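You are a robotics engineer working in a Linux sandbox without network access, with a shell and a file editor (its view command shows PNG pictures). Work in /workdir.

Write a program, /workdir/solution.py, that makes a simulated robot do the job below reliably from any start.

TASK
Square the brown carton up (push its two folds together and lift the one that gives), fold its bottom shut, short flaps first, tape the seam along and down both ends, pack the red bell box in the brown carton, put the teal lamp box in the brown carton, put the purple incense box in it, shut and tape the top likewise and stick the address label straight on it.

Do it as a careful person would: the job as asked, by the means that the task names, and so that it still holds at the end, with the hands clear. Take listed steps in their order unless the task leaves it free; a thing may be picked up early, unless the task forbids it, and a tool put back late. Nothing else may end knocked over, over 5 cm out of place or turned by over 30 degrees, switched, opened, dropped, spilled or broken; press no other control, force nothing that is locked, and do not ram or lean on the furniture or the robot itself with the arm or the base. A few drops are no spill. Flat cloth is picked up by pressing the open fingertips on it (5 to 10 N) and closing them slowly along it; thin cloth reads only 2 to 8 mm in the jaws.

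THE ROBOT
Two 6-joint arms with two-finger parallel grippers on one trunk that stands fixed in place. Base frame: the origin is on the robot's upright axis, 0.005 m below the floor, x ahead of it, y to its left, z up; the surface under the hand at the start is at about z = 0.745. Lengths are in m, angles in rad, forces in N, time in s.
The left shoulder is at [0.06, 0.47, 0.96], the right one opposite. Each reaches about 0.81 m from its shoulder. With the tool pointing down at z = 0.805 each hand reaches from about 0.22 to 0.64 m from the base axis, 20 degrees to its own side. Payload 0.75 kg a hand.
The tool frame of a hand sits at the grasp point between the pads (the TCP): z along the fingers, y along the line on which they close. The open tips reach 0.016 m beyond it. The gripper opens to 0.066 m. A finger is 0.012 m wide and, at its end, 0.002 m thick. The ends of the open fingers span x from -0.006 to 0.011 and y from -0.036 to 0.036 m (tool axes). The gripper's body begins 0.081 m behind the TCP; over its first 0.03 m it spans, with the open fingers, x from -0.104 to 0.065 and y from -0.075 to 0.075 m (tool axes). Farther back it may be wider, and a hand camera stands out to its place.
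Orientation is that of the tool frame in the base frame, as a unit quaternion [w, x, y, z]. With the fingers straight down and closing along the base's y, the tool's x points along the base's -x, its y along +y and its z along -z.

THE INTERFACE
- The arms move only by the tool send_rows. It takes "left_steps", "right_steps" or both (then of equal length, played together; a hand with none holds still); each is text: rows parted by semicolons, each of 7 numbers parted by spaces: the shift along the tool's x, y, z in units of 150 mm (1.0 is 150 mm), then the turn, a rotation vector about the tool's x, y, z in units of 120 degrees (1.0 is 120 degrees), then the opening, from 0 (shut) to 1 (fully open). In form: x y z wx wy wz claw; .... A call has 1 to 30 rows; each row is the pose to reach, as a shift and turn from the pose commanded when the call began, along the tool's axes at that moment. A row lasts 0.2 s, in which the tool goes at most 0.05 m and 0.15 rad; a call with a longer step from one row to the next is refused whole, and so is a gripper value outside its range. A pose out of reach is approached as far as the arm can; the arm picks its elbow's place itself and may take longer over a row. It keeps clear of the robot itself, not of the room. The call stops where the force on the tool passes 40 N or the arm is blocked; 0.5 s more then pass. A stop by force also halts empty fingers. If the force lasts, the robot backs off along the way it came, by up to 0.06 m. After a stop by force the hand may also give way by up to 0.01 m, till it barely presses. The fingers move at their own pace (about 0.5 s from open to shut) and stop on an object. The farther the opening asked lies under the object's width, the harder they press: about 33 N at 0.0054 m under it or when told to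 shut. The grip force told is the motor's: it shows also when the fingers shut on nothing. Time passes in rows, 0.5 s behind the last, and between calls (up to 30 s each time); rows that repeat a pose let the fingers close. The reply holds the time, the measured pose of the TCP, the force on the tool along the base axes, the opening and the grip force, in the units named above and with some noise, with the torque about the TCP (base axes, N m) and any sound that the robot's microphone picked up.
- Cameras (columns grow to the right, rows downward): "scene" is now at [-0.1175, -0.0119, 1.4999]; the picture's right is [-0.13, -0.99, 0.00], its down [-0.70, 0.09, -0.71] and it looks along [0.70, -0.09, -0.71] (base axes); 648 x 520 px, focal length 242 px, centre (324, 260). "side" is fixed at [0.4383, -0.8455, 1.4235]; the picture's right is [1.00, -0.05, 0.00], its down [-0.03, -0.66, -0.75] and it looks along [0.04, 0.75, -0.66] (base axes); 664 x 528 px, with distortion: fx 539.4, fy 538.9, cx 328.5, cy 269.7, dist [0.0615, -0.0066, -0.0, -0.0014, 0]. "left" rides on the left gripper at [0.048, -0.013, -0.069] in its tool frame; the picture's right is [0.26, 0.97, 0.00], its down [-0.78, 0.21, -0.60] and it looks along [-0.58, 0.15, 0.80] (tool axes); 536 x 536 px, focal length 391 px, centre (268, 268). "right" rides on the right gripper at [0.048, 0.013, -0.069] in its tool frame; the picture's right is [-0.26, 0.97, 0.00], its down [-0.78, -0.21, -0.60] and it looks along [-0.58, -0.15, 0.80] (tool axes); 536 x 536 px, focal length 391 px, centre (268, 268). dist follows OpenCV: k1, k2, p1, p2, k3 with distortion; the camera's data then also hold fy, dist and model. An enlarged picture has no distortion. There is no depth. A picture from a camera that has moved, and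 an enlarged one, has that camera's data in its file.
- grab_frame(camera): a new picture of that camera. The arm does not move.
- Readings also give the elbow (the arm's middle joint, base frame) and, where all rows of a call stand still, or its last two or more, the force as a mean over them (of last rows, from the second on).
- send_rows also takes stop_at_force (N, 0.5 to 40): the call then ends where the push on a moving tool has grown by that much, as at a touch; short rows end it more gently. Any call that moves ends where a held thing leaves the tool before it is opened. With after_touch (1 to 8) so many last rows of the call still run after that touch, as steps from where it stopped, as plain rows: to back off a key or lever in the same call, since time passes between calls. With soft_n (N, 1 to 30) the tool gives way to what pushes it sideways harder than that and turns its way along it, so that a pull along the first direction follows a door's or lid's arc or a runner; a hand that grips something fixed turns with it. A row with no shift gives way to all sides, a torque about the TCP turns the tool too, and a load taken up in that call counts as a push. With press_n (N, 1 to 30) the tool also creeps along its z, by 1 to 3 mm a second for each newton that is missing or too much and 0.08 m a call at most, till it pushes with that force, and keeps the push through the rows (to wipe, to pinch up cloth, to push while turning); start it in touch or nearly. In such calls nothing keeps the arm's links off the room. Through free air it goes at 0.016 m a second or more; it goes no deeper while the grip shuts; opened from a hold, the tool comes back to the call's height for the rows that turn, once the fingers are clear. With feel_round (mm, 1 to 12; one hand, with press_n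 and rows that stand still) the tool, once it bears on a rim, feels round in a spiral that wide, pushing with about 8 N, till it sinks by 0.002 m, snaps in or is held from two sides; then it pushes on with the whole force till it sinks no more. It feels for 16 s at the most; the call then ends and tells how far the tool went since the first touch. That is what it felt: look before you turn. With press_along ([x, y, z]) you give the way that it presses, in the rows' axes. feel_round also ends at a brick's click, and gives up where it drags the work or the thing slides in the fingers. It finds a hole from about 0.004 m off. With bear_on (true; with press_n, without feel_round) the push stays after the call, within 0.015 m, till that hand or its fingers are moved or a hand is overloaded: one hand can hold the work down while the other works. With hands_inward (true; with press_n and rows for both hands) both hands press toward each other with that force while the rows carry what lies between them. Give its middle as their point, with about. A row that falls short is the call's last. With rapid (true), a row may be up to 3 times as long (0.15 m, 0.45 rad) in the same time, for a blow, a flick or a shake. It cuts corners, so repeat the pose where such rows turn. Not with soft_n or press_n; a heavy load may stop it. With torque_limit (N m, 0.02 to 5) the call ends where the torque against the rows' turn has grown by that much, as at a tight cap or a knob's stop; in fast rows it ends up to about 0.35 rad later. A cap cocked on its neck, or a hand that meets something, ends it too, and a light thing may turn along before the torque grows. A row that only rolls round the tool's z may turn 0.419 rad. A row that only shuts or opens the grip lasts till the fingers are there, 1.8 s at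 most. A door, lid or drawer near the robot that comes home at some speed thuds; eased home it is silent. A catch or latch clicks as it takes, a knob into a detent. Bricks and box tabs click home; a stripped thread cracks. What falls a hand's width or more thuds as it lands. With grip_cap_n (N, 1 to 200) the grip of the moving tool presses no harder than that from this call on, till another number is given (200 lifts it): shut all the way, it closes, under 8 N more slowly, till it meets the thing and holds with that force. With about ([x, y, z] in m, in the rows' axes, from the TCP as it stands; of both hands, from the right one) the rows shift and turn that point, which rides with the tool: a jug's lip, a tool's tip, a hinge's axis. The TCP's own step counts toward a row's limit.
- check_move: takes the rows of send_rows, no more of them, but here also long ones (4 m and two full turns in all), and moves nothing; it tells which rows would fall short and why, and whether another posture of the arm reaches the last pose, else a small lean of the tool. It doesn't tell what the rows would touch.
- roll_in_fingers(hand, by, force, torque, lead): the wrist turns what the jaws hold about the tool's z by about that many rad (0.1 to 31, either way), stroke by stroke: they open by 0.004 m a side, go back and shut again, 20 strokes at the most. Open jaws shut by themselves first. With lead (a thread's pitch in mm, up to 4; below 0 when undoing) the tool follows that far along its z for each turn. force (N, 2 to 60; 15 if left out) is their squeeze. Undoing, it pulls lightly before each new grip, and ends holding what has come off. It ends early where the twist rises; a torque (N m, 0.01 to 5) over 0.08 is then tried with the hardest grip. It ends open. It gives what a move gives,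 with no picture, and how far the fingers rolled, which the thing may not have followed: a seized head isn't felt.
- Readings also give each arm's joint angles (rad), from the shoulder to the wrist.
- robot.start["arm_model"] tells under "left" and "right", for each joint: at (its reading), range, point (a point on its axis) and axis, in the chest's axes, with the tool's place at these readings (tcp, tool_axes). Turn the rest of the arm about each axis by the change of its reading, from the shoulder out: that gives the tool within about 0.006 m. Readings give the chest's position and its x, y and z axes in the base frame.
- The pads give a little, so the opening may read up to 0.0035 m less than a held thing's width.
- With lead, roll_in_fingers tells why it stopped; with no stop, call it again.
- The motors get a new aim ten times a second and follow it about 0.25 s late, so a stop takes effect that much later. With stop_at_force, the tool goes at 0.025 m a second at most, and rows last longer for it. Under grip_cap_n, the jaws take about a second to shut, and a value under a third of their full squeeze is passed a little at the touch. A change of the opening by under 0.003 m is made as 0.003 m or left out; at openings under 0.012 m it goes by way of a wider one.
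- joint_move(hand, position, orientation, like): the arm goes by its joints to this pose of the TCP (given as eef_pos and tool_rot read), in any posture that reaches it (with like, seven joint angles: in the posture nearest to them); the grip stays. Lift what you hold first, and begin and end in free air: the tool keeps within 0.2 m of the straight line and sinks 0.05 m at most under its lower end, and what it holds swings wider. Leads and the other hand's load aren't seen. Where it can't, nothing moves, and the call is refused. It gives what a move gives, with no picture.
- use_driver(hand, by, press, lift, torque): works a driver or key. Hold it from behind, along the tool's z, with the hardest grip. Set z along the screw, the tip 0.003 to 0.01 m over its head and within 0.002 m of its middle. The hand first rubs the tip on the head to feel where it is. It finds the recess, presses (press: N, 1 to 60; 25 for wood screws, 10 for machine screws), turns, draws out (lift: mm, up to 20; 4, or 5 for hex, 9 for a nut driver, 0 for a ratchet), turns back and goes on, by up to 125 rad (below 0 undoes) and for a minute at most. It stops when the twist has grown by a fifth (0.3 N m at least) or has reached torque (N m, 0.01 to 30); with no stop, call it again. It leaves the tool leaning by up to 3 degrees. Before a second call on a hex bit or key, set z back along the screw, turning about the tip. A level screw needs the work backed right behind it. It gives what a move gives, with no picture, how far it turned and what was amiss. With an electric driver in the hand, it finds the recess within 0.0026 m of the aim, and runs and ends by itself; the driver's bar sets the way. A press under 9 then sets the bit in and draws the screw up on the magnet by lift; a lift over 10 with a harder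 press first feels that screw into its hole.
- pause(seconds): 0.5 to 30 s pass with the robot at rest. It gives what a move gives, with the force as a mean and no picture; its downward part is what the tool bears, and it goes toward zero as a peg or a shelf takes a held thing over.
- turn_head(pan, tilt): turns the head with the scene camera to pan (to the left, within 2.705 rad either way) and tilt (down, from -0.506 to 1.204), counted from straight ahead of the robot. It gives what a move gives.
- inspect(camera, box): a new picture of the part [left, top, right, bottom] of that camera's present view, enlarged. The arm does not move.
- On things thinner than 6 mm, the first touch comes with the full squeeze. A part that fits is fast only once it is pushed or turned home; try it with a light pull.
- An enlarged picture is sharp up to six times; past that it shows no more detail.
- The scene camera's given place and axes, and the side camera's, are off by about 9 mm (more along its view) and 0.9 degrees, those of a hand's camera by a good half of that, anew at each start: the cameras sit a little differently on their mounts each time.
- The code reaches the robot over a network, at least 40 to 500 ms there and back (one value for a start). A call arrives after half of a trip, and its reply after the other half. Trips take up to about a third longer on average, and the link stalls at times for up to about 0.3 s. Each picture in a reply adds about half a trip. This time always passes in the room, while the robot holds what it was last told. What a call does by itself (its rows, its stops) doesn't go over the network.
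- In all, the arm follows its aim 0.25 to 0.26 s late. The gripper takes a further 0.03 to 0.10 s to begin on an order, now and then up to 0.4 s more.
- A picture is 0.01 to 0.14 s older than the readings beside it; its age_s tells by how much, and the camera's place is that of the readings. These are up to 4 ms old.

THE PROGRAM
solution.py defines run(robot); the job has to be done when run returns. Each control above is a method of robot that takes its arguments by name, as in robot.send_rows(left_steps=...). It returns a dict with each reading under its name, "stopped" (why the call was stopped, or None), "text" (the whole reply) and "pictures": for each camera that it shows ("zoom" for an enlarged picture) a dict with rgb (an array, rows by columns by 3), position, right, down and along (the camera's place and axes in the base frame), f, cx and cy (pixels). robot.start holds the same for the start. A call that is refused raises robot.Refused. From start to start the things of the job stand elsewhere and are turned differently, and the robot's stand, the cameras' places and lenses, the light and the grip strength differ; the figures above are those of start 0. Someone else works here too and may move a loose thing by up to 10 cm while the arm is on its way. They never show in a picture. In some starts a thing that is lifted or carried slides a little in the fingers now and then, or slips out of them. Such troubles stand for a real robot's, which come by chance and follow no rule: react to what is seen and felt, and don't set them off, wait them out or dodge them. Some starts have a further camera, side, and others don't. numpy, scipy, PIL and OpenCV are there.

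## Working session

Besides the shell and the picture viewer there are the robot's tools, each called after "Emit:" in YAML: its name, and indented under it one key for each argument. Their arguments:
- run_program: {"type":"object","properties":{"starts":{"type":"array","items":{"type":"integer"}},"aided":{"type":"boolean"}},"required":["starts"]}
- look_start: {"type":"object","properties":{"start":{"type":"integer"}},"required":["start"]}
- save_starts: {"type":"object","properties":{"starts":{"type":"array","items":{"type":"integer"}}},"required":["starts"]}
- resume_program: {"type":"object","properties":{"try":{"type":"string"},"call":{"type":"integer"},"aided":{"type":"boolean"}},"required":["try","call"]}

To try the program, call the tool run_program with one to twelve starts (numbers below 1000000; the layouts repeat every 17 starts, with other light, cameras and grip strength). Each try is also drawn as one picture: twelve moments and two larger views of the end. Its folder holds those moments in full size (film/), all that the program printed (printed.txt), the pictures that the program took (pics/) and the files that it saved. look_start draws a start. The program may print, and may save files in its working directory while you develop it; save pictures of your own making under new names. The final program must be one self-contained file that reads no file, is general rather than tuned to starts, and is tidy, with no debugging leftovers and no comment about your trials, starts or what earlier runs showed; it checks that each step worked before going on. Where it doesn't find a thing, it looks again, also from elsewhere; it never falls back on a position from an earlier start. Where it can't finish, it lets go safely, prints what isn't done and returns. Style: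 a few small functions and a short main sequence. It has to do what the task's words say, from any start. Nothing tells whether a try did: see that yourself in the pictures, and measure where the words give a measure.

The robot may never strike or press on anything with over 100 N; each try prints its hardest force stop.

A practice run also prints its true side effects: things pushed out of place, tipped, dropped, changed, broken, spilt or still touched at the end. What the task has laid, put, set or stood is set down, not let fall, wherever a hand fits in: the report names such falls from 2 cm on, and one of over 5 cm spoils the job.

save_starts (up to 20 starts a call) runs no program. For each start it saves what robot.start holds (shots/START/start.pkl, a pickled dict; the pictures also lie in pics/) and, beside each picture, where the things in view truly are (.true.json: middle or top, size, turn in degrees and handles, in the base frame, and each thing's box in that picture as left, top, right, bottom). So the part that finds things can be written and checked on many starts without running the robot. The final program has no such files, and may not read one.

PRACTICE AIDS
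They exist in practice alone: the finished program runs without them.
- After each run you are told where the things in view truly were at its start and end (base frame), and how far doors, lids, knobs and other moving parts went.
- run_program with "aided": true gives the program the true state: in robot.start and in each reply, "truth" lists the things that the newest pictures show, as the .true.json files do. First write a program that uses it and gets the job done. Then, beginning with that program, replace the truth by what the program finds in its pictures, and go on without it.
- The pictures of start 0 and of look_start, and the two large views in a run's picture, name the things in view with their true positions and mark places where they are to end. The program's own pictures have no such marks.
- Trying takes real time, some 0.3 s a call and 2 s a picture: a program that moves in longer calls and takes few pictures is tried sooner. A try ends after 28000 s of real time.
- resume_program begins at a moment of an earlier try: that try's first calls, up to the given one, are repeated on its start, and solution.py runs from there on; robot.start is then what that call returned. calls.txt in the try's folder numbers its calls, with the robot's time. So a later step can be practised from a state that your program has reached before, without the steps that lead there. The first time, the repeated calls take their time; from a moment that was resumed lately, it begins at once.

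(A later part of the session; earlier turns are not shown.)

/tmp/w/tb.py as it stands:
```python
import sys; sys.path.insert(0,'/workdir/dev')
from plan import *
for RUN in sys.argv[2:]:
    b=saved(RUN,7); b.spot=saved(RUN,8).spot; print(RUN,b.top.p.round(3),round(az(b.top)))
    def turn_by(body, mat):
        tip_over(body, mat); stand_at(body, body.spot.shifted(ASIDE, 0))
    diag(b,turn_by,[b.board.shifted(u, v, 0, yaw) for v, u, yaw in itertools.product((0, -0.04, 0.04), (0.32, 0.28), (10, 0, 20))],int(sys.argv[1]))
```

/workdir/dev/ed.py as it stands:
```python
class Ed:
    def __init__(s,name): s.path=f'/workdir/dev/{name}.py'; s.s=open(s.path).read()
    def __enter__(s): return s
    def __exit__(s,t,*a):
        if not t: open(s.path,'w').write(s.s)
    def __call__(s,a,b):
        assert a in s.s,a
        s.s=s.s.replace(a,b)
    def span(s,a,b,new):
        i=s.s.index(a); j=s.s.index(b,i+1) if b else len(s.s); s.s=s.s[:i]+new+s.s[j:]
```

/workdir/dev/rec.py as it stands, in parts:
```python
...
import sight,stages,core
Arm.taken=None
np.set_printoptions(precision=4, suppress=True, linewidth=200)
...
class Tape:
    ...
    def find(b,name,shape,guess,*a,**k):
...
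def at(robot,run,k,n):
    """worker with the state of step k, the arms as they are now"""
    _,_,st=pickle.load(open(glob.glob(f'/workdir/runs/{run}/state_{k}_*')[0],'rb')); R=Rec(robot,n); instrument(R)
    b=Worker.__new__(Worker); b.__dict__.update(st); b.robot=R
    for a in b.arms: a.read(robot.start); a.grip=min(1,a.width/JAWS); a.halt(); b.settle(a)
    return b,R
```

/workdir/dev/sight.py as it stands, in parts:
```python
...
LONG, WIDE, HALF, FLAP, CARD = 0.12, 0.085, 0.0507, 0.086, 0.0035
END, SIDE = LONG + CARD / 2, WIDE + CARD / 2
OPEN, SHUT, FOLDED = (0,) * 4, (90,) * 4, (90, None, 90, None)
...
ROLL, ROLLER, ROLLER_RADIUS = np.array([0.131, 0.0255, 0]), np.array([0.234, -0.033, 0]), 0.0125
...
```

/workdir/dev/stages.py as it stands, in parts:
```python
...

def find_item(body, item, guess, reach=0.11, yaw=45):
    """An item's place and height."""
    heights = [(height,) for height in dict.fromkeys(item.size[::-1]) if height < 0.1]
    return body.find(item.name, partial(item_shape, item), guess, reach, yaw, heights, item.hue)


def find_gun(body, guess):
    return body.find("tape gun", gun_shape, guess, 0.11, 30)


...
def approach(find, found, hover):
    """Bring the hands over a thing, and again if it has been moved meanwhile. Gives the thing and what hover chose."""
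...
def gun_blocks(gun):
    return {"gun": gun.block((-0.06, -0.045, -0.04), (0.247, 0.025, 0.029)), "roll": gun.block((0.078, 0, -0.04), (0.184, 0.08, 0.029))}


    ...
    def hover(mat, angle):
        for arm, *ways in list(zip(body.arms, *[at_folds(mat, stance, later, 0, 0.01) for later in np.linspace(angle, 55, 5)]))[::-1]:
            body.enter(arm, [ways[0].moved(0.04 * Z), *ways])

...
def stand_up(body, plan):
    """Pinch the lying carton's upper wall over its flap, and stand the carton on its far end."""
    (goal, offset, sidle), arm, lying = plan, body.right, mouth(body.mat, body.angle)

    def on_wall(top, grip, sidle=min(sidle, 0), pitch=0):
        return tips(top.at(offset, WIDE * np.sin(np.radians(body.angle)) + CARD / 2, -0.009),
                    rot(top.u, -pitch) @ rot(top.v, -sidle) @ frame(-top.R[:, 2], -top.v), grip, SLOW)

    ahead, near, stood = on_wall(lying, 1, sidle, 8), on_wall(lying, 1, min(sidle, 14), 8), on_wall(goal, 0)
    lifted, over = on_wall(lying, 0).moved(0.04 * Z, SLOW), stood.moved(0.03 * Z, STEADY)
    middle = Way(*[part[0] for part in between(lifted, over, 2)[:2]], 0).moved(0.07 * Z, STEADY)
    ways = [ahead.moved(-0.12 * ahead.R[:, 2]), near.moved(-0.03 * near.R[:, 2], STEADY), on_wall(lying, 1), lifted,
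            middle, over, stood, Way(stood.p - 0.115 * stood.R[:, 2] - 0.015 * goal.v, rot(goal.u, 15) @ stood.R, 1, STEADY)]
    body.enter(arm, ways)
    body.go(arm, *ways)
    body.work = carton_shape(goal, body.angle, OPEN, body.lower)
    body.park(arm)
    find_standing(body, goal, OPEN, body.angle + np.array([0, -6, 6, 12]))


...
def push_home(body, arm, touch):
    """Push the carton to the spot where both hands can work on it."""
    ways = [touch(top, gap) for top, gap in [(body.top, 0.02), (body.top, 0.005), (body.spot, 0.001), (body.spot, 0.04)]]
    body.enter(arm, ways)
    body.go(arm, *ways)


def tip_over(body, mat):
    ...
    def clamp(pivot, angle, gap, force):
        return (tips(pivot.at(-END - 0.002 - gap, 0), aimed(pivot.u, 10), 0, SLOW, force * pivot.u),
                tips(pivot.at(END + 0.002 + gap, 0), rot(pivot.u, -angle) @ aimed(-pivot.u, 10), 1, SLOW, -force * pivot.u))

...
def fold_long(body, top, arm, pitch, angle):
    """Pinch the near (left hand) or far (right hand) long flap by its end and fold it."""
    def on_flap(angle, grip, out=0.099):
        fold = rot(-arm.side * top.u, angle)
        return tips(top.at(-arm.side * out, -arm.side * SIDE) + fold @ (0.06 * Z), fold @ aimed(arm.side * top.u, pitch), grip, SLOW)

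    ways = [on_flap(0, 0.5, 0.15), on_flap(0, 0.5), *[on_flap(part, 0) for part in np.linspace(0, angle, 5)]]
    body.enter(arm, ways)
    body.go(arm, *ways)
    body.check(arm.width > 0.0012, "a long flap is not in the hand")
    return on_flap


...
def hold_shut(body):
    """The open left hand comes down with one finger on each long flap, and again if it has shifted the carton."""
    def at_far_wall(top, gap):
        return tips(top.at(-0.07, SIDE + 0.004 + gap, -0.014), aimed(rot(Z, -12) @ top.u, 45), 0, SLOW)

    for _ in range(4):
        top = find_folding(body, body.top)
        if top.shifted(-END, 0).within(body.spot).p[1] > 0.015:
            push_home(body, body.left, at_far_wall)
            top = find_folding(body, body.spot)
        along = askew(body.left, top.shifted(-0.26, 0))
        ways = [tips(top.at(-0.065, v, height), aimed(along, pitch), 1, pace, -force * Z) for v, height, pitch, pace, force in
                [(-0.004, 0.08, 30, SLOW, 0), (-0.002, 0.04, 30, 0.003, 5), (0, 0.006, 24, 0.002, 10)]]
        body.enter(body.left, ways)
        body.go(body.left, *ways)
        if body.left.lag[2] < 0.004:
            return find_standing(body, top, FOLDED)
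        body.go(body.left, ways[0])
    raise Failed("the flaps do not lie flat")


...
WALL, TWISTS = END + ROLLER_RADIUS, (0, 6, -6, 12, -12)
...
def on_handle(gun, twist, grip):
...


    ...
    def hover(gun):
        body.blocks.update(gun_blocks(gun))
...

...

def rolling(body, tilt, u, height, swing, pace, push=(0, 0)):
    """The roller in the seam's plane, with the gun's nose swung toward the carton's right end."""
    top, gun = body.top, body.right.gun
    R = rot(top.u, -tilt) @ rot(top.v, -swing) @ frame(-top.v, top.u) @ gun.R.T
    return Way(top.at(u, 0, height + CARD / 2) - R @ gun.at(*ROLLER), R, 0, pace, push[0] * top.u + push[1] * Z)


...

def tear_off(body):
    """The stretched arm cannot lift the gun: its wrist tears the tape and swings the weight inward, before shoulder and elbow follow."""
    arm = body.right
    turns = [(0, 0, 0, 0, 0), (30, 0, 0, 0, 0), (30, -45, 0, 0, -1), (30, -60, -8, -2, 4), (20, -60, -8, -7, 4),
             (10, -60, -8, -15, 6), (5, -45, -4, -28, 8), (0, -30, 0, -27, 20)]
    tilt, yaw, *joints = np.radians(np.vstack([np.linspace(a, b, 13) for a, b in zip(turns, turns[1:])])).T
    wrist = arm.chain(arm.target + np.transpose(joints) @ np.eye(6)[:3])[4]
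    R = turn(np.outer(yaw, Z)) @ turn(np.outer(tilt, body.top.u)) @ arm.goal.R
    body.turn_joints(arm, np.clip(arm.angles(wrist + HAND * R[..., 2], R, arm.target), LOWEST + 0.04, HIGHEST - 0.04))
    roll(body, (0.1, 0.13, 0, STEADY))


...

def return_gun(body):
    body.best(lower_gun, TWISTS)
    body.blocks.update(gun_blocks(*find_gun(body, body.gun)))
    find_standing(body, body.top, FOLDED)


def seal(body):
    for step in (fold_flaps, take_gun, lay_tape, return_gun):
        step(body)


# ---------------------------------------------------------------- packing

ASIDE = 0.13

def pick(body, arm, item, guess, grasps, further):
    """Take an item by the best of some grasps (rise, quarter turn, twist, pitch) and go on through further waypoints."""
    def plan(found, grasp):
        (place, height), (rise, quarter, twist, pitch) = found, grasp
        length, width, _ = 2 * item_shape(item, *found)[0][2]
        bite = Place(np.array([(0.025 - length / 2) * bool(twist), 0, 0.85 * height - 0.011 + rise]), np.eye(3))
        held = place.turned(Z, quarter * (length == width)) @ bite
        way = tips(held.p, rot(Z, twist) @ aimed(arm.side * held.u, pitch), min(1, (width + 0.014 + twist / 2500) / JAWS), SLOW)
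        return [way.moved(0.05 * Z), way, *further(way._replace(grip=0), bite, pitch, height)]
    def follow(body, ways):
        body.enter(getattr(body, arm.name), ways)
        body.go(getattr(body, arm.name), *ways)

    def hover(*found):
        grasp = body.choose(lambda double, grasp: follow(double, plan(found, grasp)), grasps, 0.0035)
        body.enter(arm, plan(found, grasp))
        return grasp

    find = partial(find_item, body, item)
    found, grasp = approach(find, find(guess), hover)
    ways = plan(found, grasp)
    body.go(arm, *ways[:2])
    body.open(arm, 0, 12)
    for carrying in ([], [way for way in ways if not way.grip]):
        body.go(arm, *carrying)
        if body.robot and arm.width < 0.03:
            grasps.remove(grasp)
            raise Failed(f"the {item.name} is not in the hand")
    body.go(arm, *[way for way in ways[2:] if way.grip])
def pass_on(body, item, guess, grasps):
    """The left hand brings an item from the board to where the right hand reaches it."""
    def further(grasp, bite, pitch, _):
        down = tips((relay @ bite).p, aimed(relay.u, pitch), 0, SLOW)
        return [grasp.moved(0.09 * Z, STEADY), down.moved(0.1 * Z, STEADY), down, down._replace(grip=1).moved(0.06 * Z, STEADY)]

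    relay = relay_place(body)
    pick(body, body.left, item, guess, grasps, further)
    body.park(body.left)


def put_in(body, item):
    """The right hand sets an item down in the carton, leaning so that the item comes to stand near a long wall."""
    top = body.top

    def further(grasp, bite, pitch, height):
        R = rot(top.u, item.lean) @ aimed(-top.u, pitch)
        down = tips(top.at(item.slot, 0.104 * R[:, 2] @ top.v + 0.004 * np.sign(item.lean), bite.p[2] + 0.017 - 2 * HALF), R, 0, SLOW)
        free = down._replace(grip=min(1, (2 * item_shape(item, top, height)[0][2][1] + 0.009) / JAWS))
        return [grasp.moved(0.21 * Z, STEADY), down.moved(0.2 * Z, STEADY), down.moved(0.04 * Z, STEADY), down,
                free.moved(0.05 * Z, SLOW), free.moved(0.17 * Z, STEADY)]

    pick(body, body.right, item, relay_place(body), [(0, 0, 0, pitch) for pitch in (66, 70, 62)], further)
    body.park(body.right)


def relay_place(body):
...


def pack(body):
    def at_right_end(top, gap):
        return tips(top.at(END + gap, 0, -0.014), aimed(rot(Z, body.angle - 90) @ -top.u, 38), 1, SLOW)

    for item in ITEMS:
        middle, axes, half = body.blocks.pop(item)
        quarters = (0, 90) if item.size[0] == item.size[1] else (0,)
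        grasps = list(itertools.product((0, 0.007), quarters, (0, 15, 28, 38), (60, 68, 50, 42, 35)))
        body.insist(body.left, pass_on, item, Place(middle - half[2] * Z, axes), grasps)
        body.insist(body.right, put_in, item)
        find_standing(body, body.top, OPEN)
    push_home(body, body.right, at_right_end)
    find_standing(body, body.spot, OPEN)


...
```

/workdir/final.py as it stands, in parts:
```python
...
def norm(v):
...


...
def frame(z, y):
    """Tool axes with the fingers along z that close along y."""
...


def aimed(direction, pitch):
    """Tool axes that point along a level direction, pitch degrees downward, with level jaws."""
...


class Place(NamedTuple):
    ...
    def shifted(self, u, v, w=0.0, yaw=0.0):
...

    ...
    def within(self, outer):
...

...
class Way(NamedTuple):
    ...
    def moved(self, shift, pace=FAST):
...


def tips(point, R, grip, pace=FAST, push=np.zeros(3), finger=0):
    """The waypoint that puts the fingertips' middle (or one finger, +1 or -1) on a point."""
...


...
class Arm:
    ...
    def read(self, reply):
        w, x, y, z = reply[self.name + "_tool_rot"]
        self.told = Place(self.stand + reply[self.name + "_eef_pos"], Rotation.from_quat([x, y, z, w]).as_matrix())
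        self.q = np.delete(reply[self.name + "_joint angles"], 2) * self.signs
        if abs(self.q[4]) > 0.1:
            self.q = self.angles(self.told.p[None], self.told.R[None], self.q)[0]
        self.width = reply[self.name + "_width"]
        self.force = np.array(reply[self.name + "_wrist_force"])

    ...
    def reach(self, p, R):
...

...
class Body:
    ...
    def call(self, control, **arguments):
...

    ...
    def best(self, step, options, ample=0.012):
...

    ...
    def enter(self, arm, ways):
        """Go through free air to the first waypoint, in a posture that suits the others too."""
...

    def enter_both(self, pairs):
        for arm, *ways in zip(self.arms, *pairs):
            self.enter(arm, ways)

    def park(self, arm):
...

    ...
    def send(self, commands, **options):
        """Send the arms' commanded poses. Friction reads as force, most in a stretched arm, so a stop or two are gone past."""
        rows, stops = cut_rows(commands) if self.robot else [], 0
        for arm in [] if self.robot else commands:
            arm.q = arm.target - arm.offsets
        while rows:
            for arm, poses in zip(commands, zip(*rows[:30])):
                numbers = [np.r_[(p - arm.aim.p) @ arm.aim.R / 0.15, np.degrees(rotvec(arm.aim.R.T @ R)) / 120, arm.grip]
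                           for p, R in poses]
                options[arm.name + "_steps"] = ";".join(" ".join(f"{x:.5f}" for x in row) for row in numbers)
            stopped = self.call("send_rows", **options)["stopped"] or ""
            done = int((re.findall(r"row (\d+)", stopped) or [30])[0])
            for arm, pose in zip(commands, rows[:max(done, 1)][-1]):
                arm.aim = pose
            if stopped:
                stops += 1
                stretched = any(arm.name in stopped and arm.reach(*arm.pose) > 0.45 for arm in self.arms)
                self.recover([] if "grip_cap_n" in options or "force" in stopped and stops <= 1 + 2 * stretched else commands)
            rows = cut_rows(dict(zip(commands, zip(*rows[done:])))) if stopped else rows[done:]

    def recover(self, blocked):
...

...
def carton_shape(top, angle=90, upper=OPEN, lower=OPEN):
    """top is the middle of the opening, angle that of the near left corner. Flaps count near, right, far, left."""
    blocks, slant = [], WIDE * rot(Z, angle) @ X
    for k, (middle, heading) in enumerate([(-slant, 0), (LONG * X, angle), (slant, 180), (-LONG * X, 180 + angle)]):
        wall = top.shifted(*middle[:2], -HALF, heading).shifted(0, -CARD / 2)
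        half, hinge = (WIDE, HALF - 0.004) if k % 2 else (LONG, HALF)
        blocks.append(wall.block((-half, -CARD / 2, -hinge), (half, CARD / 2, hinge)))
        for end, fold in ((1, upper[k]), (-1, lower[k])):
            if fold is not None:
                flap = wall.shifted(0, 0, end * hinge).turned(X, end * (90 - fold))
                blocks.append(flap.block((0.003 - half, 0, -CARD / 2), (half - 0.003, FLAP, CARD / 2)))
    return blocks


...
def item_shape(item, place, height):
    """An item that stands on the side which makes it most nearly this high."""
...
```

```bash
cd /workdir
cat > /tmp/w/e4.py <<'EOF'
import sys; sys.path.insert(0,'/workdir/dev')
from ed import Ed
with Ed('core') as e:
    e('''        self.width = reply[self.name + "_width"]
''','''        self.width, self.squeeze = reply[self.name + "_width"], reply[self.name + "_grip_force"]
''')
    e('''    def enter_both(''','''    def visit(self, arm, ways):
        self.enter(arm, ways)
        self.go(arm, *ways)

    def enter_both(''')
    e('''        """Send the arms' commanded poses. Friction reads as force, most in a stretched arm, so a stop or two are gone past."""
''','''        """Send the arms' commanded poses, leaving out a few that are out of reach.

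        Friction reads as force, most in a stretched arm, so a stop or two are gone past.
        """
''')
    e('''            stopped = self.call("send_rows", **options)["stopped"] or ""
            done = int((re.findall(r"row (\\d+)", stopped) or [30])[0])
            for arm, pose in zip(commands, rows[:max(done, 1)][-1]):
                arm.aim = pose
            if stopped:
                stops += 1
                stretched = any(arm.name in stopped and arm.reach(*arm.pose) > 0.45 for arm in self.arms)
                self.recover([] if "grip_cap_n" in options or "force" in stopped and stops <= 1 + 2 * stretched else commands)
''','''            reply = self.call("send_rows", **options)
            stopped = reply["stopped"] or "".join(re.findall("out of reach.*", reply["text"]))
            done, short = int((re.findall(r"row (\\d+)", stopped) or [30])[0]), "out of reach" in stopped
            for arm, *poses in zip(commands, *rows[:done - short]):
                arm.aim = [arm.aim, *poses][-1]
            if stopped:
                stops += 1
                stretched = any(arm.name in stopped and arm.reach(*arm.pose) > 0.45 for arm in self.arms)
                patience = 6 if short or "grip_cap_n" in options else (1 + 2 * stretched) * ("force" in stopped)
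                self.recover(commands if stops > patience else [])
''')
with Ed('sight') as e:
    e("(half - 0.003, FLAP, CARD / 2)","(half - 0.003, FLAP + 0.001 * fold / 90, CARD / 2)")
with Ed('stages') as e:
    e('''def find_item(body, item, guess, reach=0.11, yaw=45):''','''def find_item(body, item, guess, reach=0.11):''')
    e("guess, reach, yaw, heights, item.hue)","guess, reach, 45 if item.size[0] == item.size[1] else 75, heights, item.hue)")
    e('''    body.enter(arm, ways)
    body.go(arm, *ways)
    body.work = carton_shape(goal''','''    body.visit(arm, ways)
    body.work = carton_shape(goal''')
    e('''    ways = [touch(top, gap) for top, gap in [(body.top, 0.02), (body.top, 0.005), (body.spot, 0.001), (body.spot, 0.04)]]
    body.enter(arm, ways)
    body.go(arm, *ways)
''','''    body.visit(arm, [touch(body.top, 0.02), touch(body.top, 0.005), touch(body.spot, 0.001), touch(body.spot, 0.04)])
''')
    e('''    ways = [on_flap(0, 0.5, 0.15), on_flap(0, 0.5), *[on_flap(part, 0) for part in np.linspace(0, angle, 5)]]
    body.enter(arm, ways)
    body.go(arm, *ways)
''','''    body.visit(arm, [on_flap(0, 0.5, 0.15), on_flap(0, 0.5), *[on_flap(part, 0) for part in np.linspace(0, angle, 5)]])
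''')
    e('''        body.enter(body.left, ways)
        body.go(body.left, *ways)
        if body.left.lag''','''        body.visit(body.left, ways)
        if body.left.lag''')
    e('''    body.enter(body.left, ways)
    body.go(body.left, *ways)
''','''    body.visit(body.left, ways)
''')
    e("aimed(pivot.u, 10), 0, SLOW","aimed(pivot.u, 22), 0, SLOW")
    e.span('def rolling(','def tear_off(','''def pried(arm):
    """By how many degrees a wall twists the gun, which shows in how far it pries the jaws apart."""
    return np.interp(arm.width - arm.held * JAWS, (0, 0.003, 0.01), (0, 10.5, 28))


def swung_gun(arm, swing):
    return arm.gun.shifted(0.038, 0, 0, -pried(arm) * np.trunc(swing / 60)).shifted(-0.038, 0)


def rolling(body, tilt, u, height, swing, pace, push=(0, 0)):
    """The roller in the seam's plane, with the gun's nose swung toward the carton's right end."""
    top, gun = body.top, swung_gun(body.right, swing)
    R = rot(top.u, -tilt) @ rot(top.v, -swing) @ frame(-top.v, top.u) @ gun.R.T
    return Way(top.at(u, 0, height + CARD / 2) - R @ gun.at(*ROLLER), R, 0, pace, push[0] * top.u + push[1] * Z)


def roll(body, *rows, tilt=0):
    """Lead the roller, and count how often tape is heard to come off the roll."""
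    before = body.heard.count("rip")
    body.go(body.right, *[rolling(body, tilt, *row) for row in rows])
    return body.heard.count("rip") - before if body.robot else np.inf


def tape_right_half(body, tilt):
    """Press the roller on the right end till the tape takes, which may shift the carton, and roll up and on to the middle."""
    arm, swing = body.right, -66 if body.lower == SHUT else -72
    forces = np.array([7.5, 10, 14]) * np.interp(arm.squeeze, (20, 30), (0.72, 1))
    roll(body, (0.22, 0.04, -20, FAST), (WALL + 0.02, -0.04, swing, STEADY), (WALL + 0.002, -0.04, swing, SLOW), tilt=tilt)
    for rips, *row in [(1, -0.04, swing, SLOW), (2, -0.002, -74, 0.0025)]:
        for force in forces:
            roll(body, (WALL, *row, (-force, 0)), tilt=tilt)
            if len(body.heard) >= rips:
                break
    body.top = body.top.shifted(min(0, (arm.pose @ swung_gun(arm, swing)).shifted(*ROLLER).within(body.top).p[0] - WALL), 0)
    roll(body, (WALL, 0.012, -73, 0.0025, (-4, 0)), (WALL + 0.005, 0.036, -60, SLOW), tilt=tilt)
    rips = len(body.heard) + roll(body, (0.11, 0.026, -8, STEADY))
    return rips >= 2 and roll(body, *[(u, ROLLER_RADIUS, -8, 0.0025, (0, -9)) for u in (0.11, 0)]) >= 4


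def tape_left_end(body, stance):
    """The left hand presses on the far flap while the roller bites into the left end till the tape takes, and goes down."""
    (tilt, u, yaw, pitch), top = stance, body.top
    press = tips(top.at(u, 0.066, 0.004), aimed(rot(Z, -yaw) @ top.u, pitch) @ rot(Z, -30), 0, SLOW, -17 * Z)
    above = press.moved(0.03 * Z + 0.01 * (top.v - top.u))
    roll(body, (-END, 0.024, 0, SLOW))
    roll(body, (-WALL, 0.026, 35, STEADY), (-WALL - 0.008, 0.008, 56, STEADY), tilt=tilt)
    body.visit(body.left, [above, press])
    bite, stuck = 0.003, 0
    for depth in (0.007, 0.035):
        whole, bite = "snap" not in body.heard, bite + 0.002
        for _ in range(14):
            if roll(body, (bite - WALL, -depth, 67 + 150 * bite, 0.002), tilt=tilt):
                stuck += whole
                break
            bite += 0.003 if pried(body.right) < 2.5 else 0.0005
    roll(body, (-WALL - 0.004, -depth, 66, 0.002), tilt=tilt)
    body.go(body.left, above)
    body.park(body.left)
    return stuck == 2


''')
    e('''def return_gun(body):
    body.best(lower_gun, TWISTS)
    body.blocks.update(gun_blocks(*find_gun(body, body.gun)))
''','''def return_gun(body):
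    """Lay the gun back on its board, and draw it into its place if it has come down beside it."""
    def draw(body, twist):
        grasp, home = on_handle(gun, twist, 0.8), on_handle(body.gun, twist, 0.8)
        body.visit(body.right, [grasp.moved(0.1 * Z), grasp, home._replace(grip=0), home.moved(0.1 * Z, STEADY)])

    body.best(lower_gun, TWISTS)
    gun, = find_gun(body, body.gun)
    if max(norm(gun.at(u, 0) - body.gun.at(u, 0)) for u in (0, 0.2)) > 0.025:
        body.best(draw, TWISTS)
        gun, = find_gun(body, body.gun)
    body.blocks.update(gun_blocks(gun))
''')
    e.span('def pick(','    def hover(*found):','''def draw_near(body, place):
    """The left hand hooks behind one end of a long item that lies out of reach, and turns it toward itself."""
    def draw(body, stance):
        hook = tips(place.at(-0.033, 0.04, 0.016), rot(Z, stance[0]) @ aimed(place.u, stance[1]), 0, SLOW)
        drawn = hook.moved(-0.052 * place.v, SLOW)
        body.visit(body.left, [hook.moved(0.05 * Z), hook, drawn, drawn.moved(0.06 * Z + 0.01 * place.v, STEADY)])

    body.best(draw, [(40, 60), (55, 60), (55, 50), (70, 50), (70, 40), (70, 30)])


def pick(body, arm, item, found, grasps, further):
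    """Take an item by the best of some grasps (rise, quarter turn, pitch) and go on through further waypoints."""
    def plan(found, grasp):
        (place, height), (rise, quarter, pitch) = found, grasp
        length, width, _ = 2 * item_shape(item, *found)[0][2]
        bite = 0.85 * height - 0.011 + rise
        held = place.shifted(0, 0, bite, quarter * (length == width))
        way = tips(held.p, aimed(arm.side * held.u, pitch), min(1, (width + 0.014) / JAWS), SLOW)
        return [way.moved(0.05 * Z), way, *further(way._replace(grip=0), bite, pitch, height)]

''')
    e("lambda double, grasp: follow(double, plan(found, grasp)), grasps, 0.0035)","lambda double, grasp: double.visit(getattr(double, arm.name), plan(found, grasp)), grasps, 0.004)")
    e('''    find = partial(find_item, body, item)
    found, grasp = approach(find, find(guess), hover)
''','''    found, grasp = approach(partial(find_item, body, item), found, hover)
''')
    e("tips((relay @ bite).p,","tips(relay.at(0, 0, bite),")
    e('''    relay = relay_place(body)
    pick(body, body.left, item, guess, grasps, further)
''','''    relay, (place, height) = relay_place(body), find_item(body, item, guess)
    if item.size[0] > JAWS and body.left.reach(place.p, aimed(place.u, 55)) > FARTHEST - 0.004:
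        draw_near(body, place)
        place, height = find_item(body, item, guess)
    pick(body, body.left, item, (place, height), grasps, further)
''')
    e("bite.p[2] + 0.017","bite + 0.017")
    e("pick(body, body.right, item, relay_place(body), [(0, 0, 0, pitch)","pick(body, body.right, item, find_item(body, item, relay_place(body)), [(0, 0, pitch)")
    e("quarters, (0, 15, 28, 38), (60","quarters, (60")
EOF
python3 /tmp/w/e4.py; sed -i 's/^Arm.taken=None/Arm.taken=None; Arm.squeeze=30/' dev/rec.py; grep -n "def pick" -A32 dev/stages.py | tail -22; python3 /tmp/w/tb.py 1 107_start67 103_start5{1,2,3,5,6,8,9} 103_start62; python3 mont.py 3 530 runs/106_start67/pics/01[56]_zoom.png runs/107_start67/p/01[34].png runs/106_start67/pics/021_right.png runs/106_start67/pics/030_left.png
```

```text
589-        grasp = body.choose(lambda double, grasp: double.visit(getattr(double, arm.name), plan(found, grasp)), grasps, 0.004)
590-        body.enter(arm, plan(found, grasp))
591-        return grasp
592-
593-    found, grasp = approach(partial(find_item, body, item), found, hover)
594-    ways = plan(found, grasp)
595-    body.go(arm, *ways[:2])
596-    body.open(arm, 0, 12)
597-    for carrying in ([], [way for way in ways if not way.grip]):
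598-        body.go(arm, *carrying)
599-        if body.robot and arm.width < 0.03:
600-            grasps.remove(grasp)
601-            raise Failed(f"the {item.name} is not in the hand")
602-    body.go(arm, *[way for way in ways[2:] if way.grip])
603-
604-
605-def pass_on(body, item, guess, grasps):
606-    """The left hand brings an item from the board to where the right hand reaches it."""
607-    def further(grasp, bite, pitch, _):
608-        down = tips(relay.at(0, 0, bite), aimed(relay.u, pitch), 0, SLOW)
609-        return [grasp.moved(0.09 * Z, STEADY), down.moved(0.1 * Z, STEADY), down, down._replace(grip=1).moved(0.06 * Z, STEADY)]
610-
107_start67 [ 0.327 -0.188  0.919] -67
   turn_by 18/18 1s [0.28 0.04] az-95  tip_over:257l platform 11
103_start51 [ 0.365 -0.142  0.925] -68
   turn_by 1/1 0s [0.32 0.  ] az-72  tip_over:257r q4 12
103_start52 [ 0.385 -0.128  0.932] -67
   turn_by 1/1 0s [ 0.32 -0.  ] az-84  tip_over:257l feeder 28
103_start53 [ 0.423 -0.154  0.921] -72
   turn_by 3/8 0s [ 0.32 -0.04] az-80  tip_over:257r q1 15
103_start55 [ 0.371 -0.117  0.936] -68
   turn_by 1/1 0s [0.32 0.  ] az-77  tip_over:257r q4 17
103_start56 [ 0.35  -0.099  0.928] -65
   turn_by 1/1 0s [ 0.32 -0.  ] az-76  tip_over:257r q4 21
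103_start58 [ 0.43  -0.146  0.935] -72
   turn_by 3/8 0s [ 0.32 -0.04] az-81  tip_over:257r q1 16
103_start59 [ 0.398 -0.148  0.925] -73
   turn_by 1/1 0s [0.32 0.  ] az-76  tip_over:257r q1 13
103_start62 [ 0.37  -0.13   0.928] -67
   turn_by 1/1 0s [ 0.32 -0.  ] az-94  tip_over:257l feeder 28; tip_over:257r roll 28
```

View /workdir/pics/m.png

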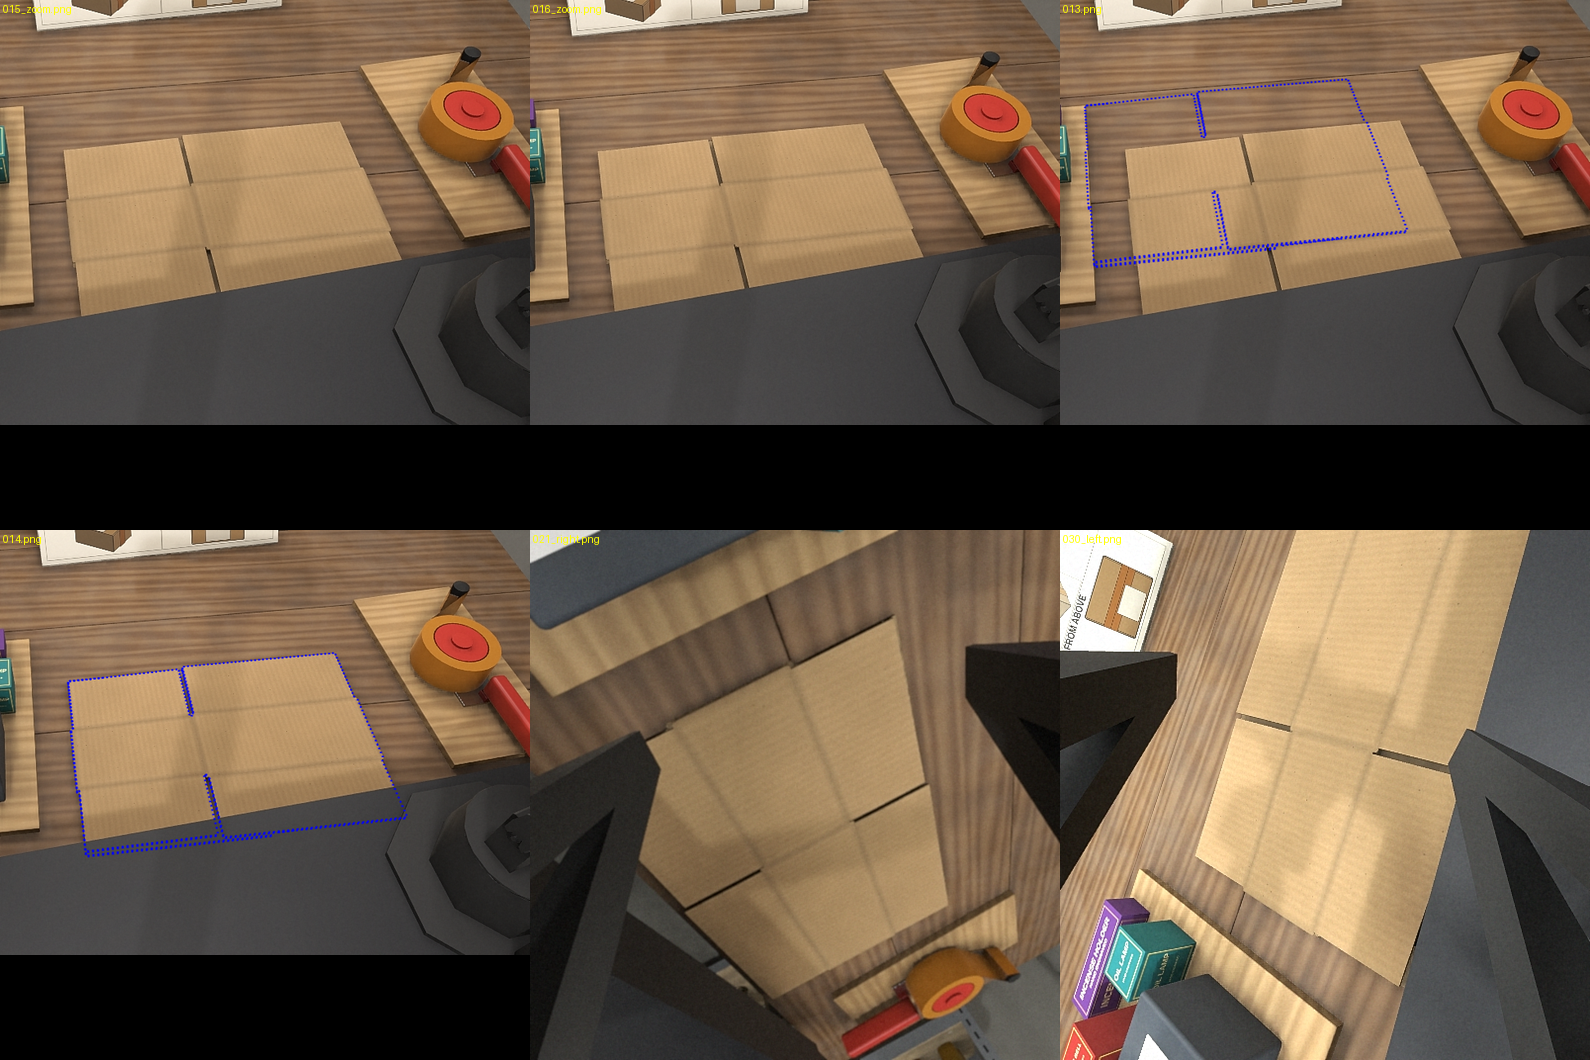

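```bash
cd /workdir && ls && cat build.sh && wc -l dev/*.py && cat dev/stub.py && ls /tmp/w | head -80
```

```text
__pycache__
brief.sh
build.sh
dev
final.py
final_v1.py
mont.py
odd.sh
pics
runs
shots
show.sh
solution.py
start0
tr.sh
#!/bin/bash
# assemble the final program as final.py
cd /workdir; (cat dev/core.py; echo; tail -n +2 dev/sight.py; echo; tail -n +2 dev/stages.py) > final.py; python3 -m py_compile final.py && wc final.py
    16 dev/calfit.py
    21 dev/calfit2.py
   505 dev/core.py
   266 dev/core_v1.py
   103 dev/dbg.py
    25 dev/diag.py
    15 dev/dry.py
    10 dev/ed.py
    12 dev/fk.py
    16 dev/handview.py
    85 dev/kin.py
     7 dev/kp.py
    19 dev/layouts.py
   111 dev/lib.py
    28 dev/ortho.py
    56 dev/plan.py
    60 dev/pnp.py
   141 dev/rec.py
    37 dev/servo.py
    21 dev/servofit.py
   361 dev/sight.py
   302 dev/sight_v1.py
   720 dev/stages.py
   158 dev/stages_v1.py
     3 dev/stub.py
  3098 total
import sys; sys.path.insert(0,'/workdir/dev')
from rec import *
def run(robot): drive(robot)
069_start1
069_start2
069_start6
C.pkl
a.txt
a0
a1
b.txt
c1.py
c2.py
c3.py
c4.py
c5.py
c6.py
c7.py
cal
cal.py
cal2.py
cal_068_start0.pkl
cal_069_start1.pkl
cal_069_start2.pkl
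cal_069_start6.pkl
dry.py
e1.py
e2.py
e3.py
e4.py
f1.py
ff.pkl
ff.py
ff2.py
ff3.pkl
ff3.py
ff4.py
g
g.py
g1.py
gb.py
gf.py
gf2.py
hs.py
l1.py
log.txt
m1.py
m2.py
m3.py
m4.py
m5.py
off.py
ov.py
p
prep_068_start0.pkl
prep_069_start1.pkl
prep_069_start2.pkl
prep_069_start6.pkl
q.py
r1.py
r2.py
r3.py
red.py
replies.pkl
s1.py
sh.py
sq.py
state_0_4.pkl
sv
sv.py
sv.sh
t.py
t1.py
t2.py
t3.py
t4.py
t5.py
tb.py
to.py
to2.py
to3.py
to4.py
to5.py
```

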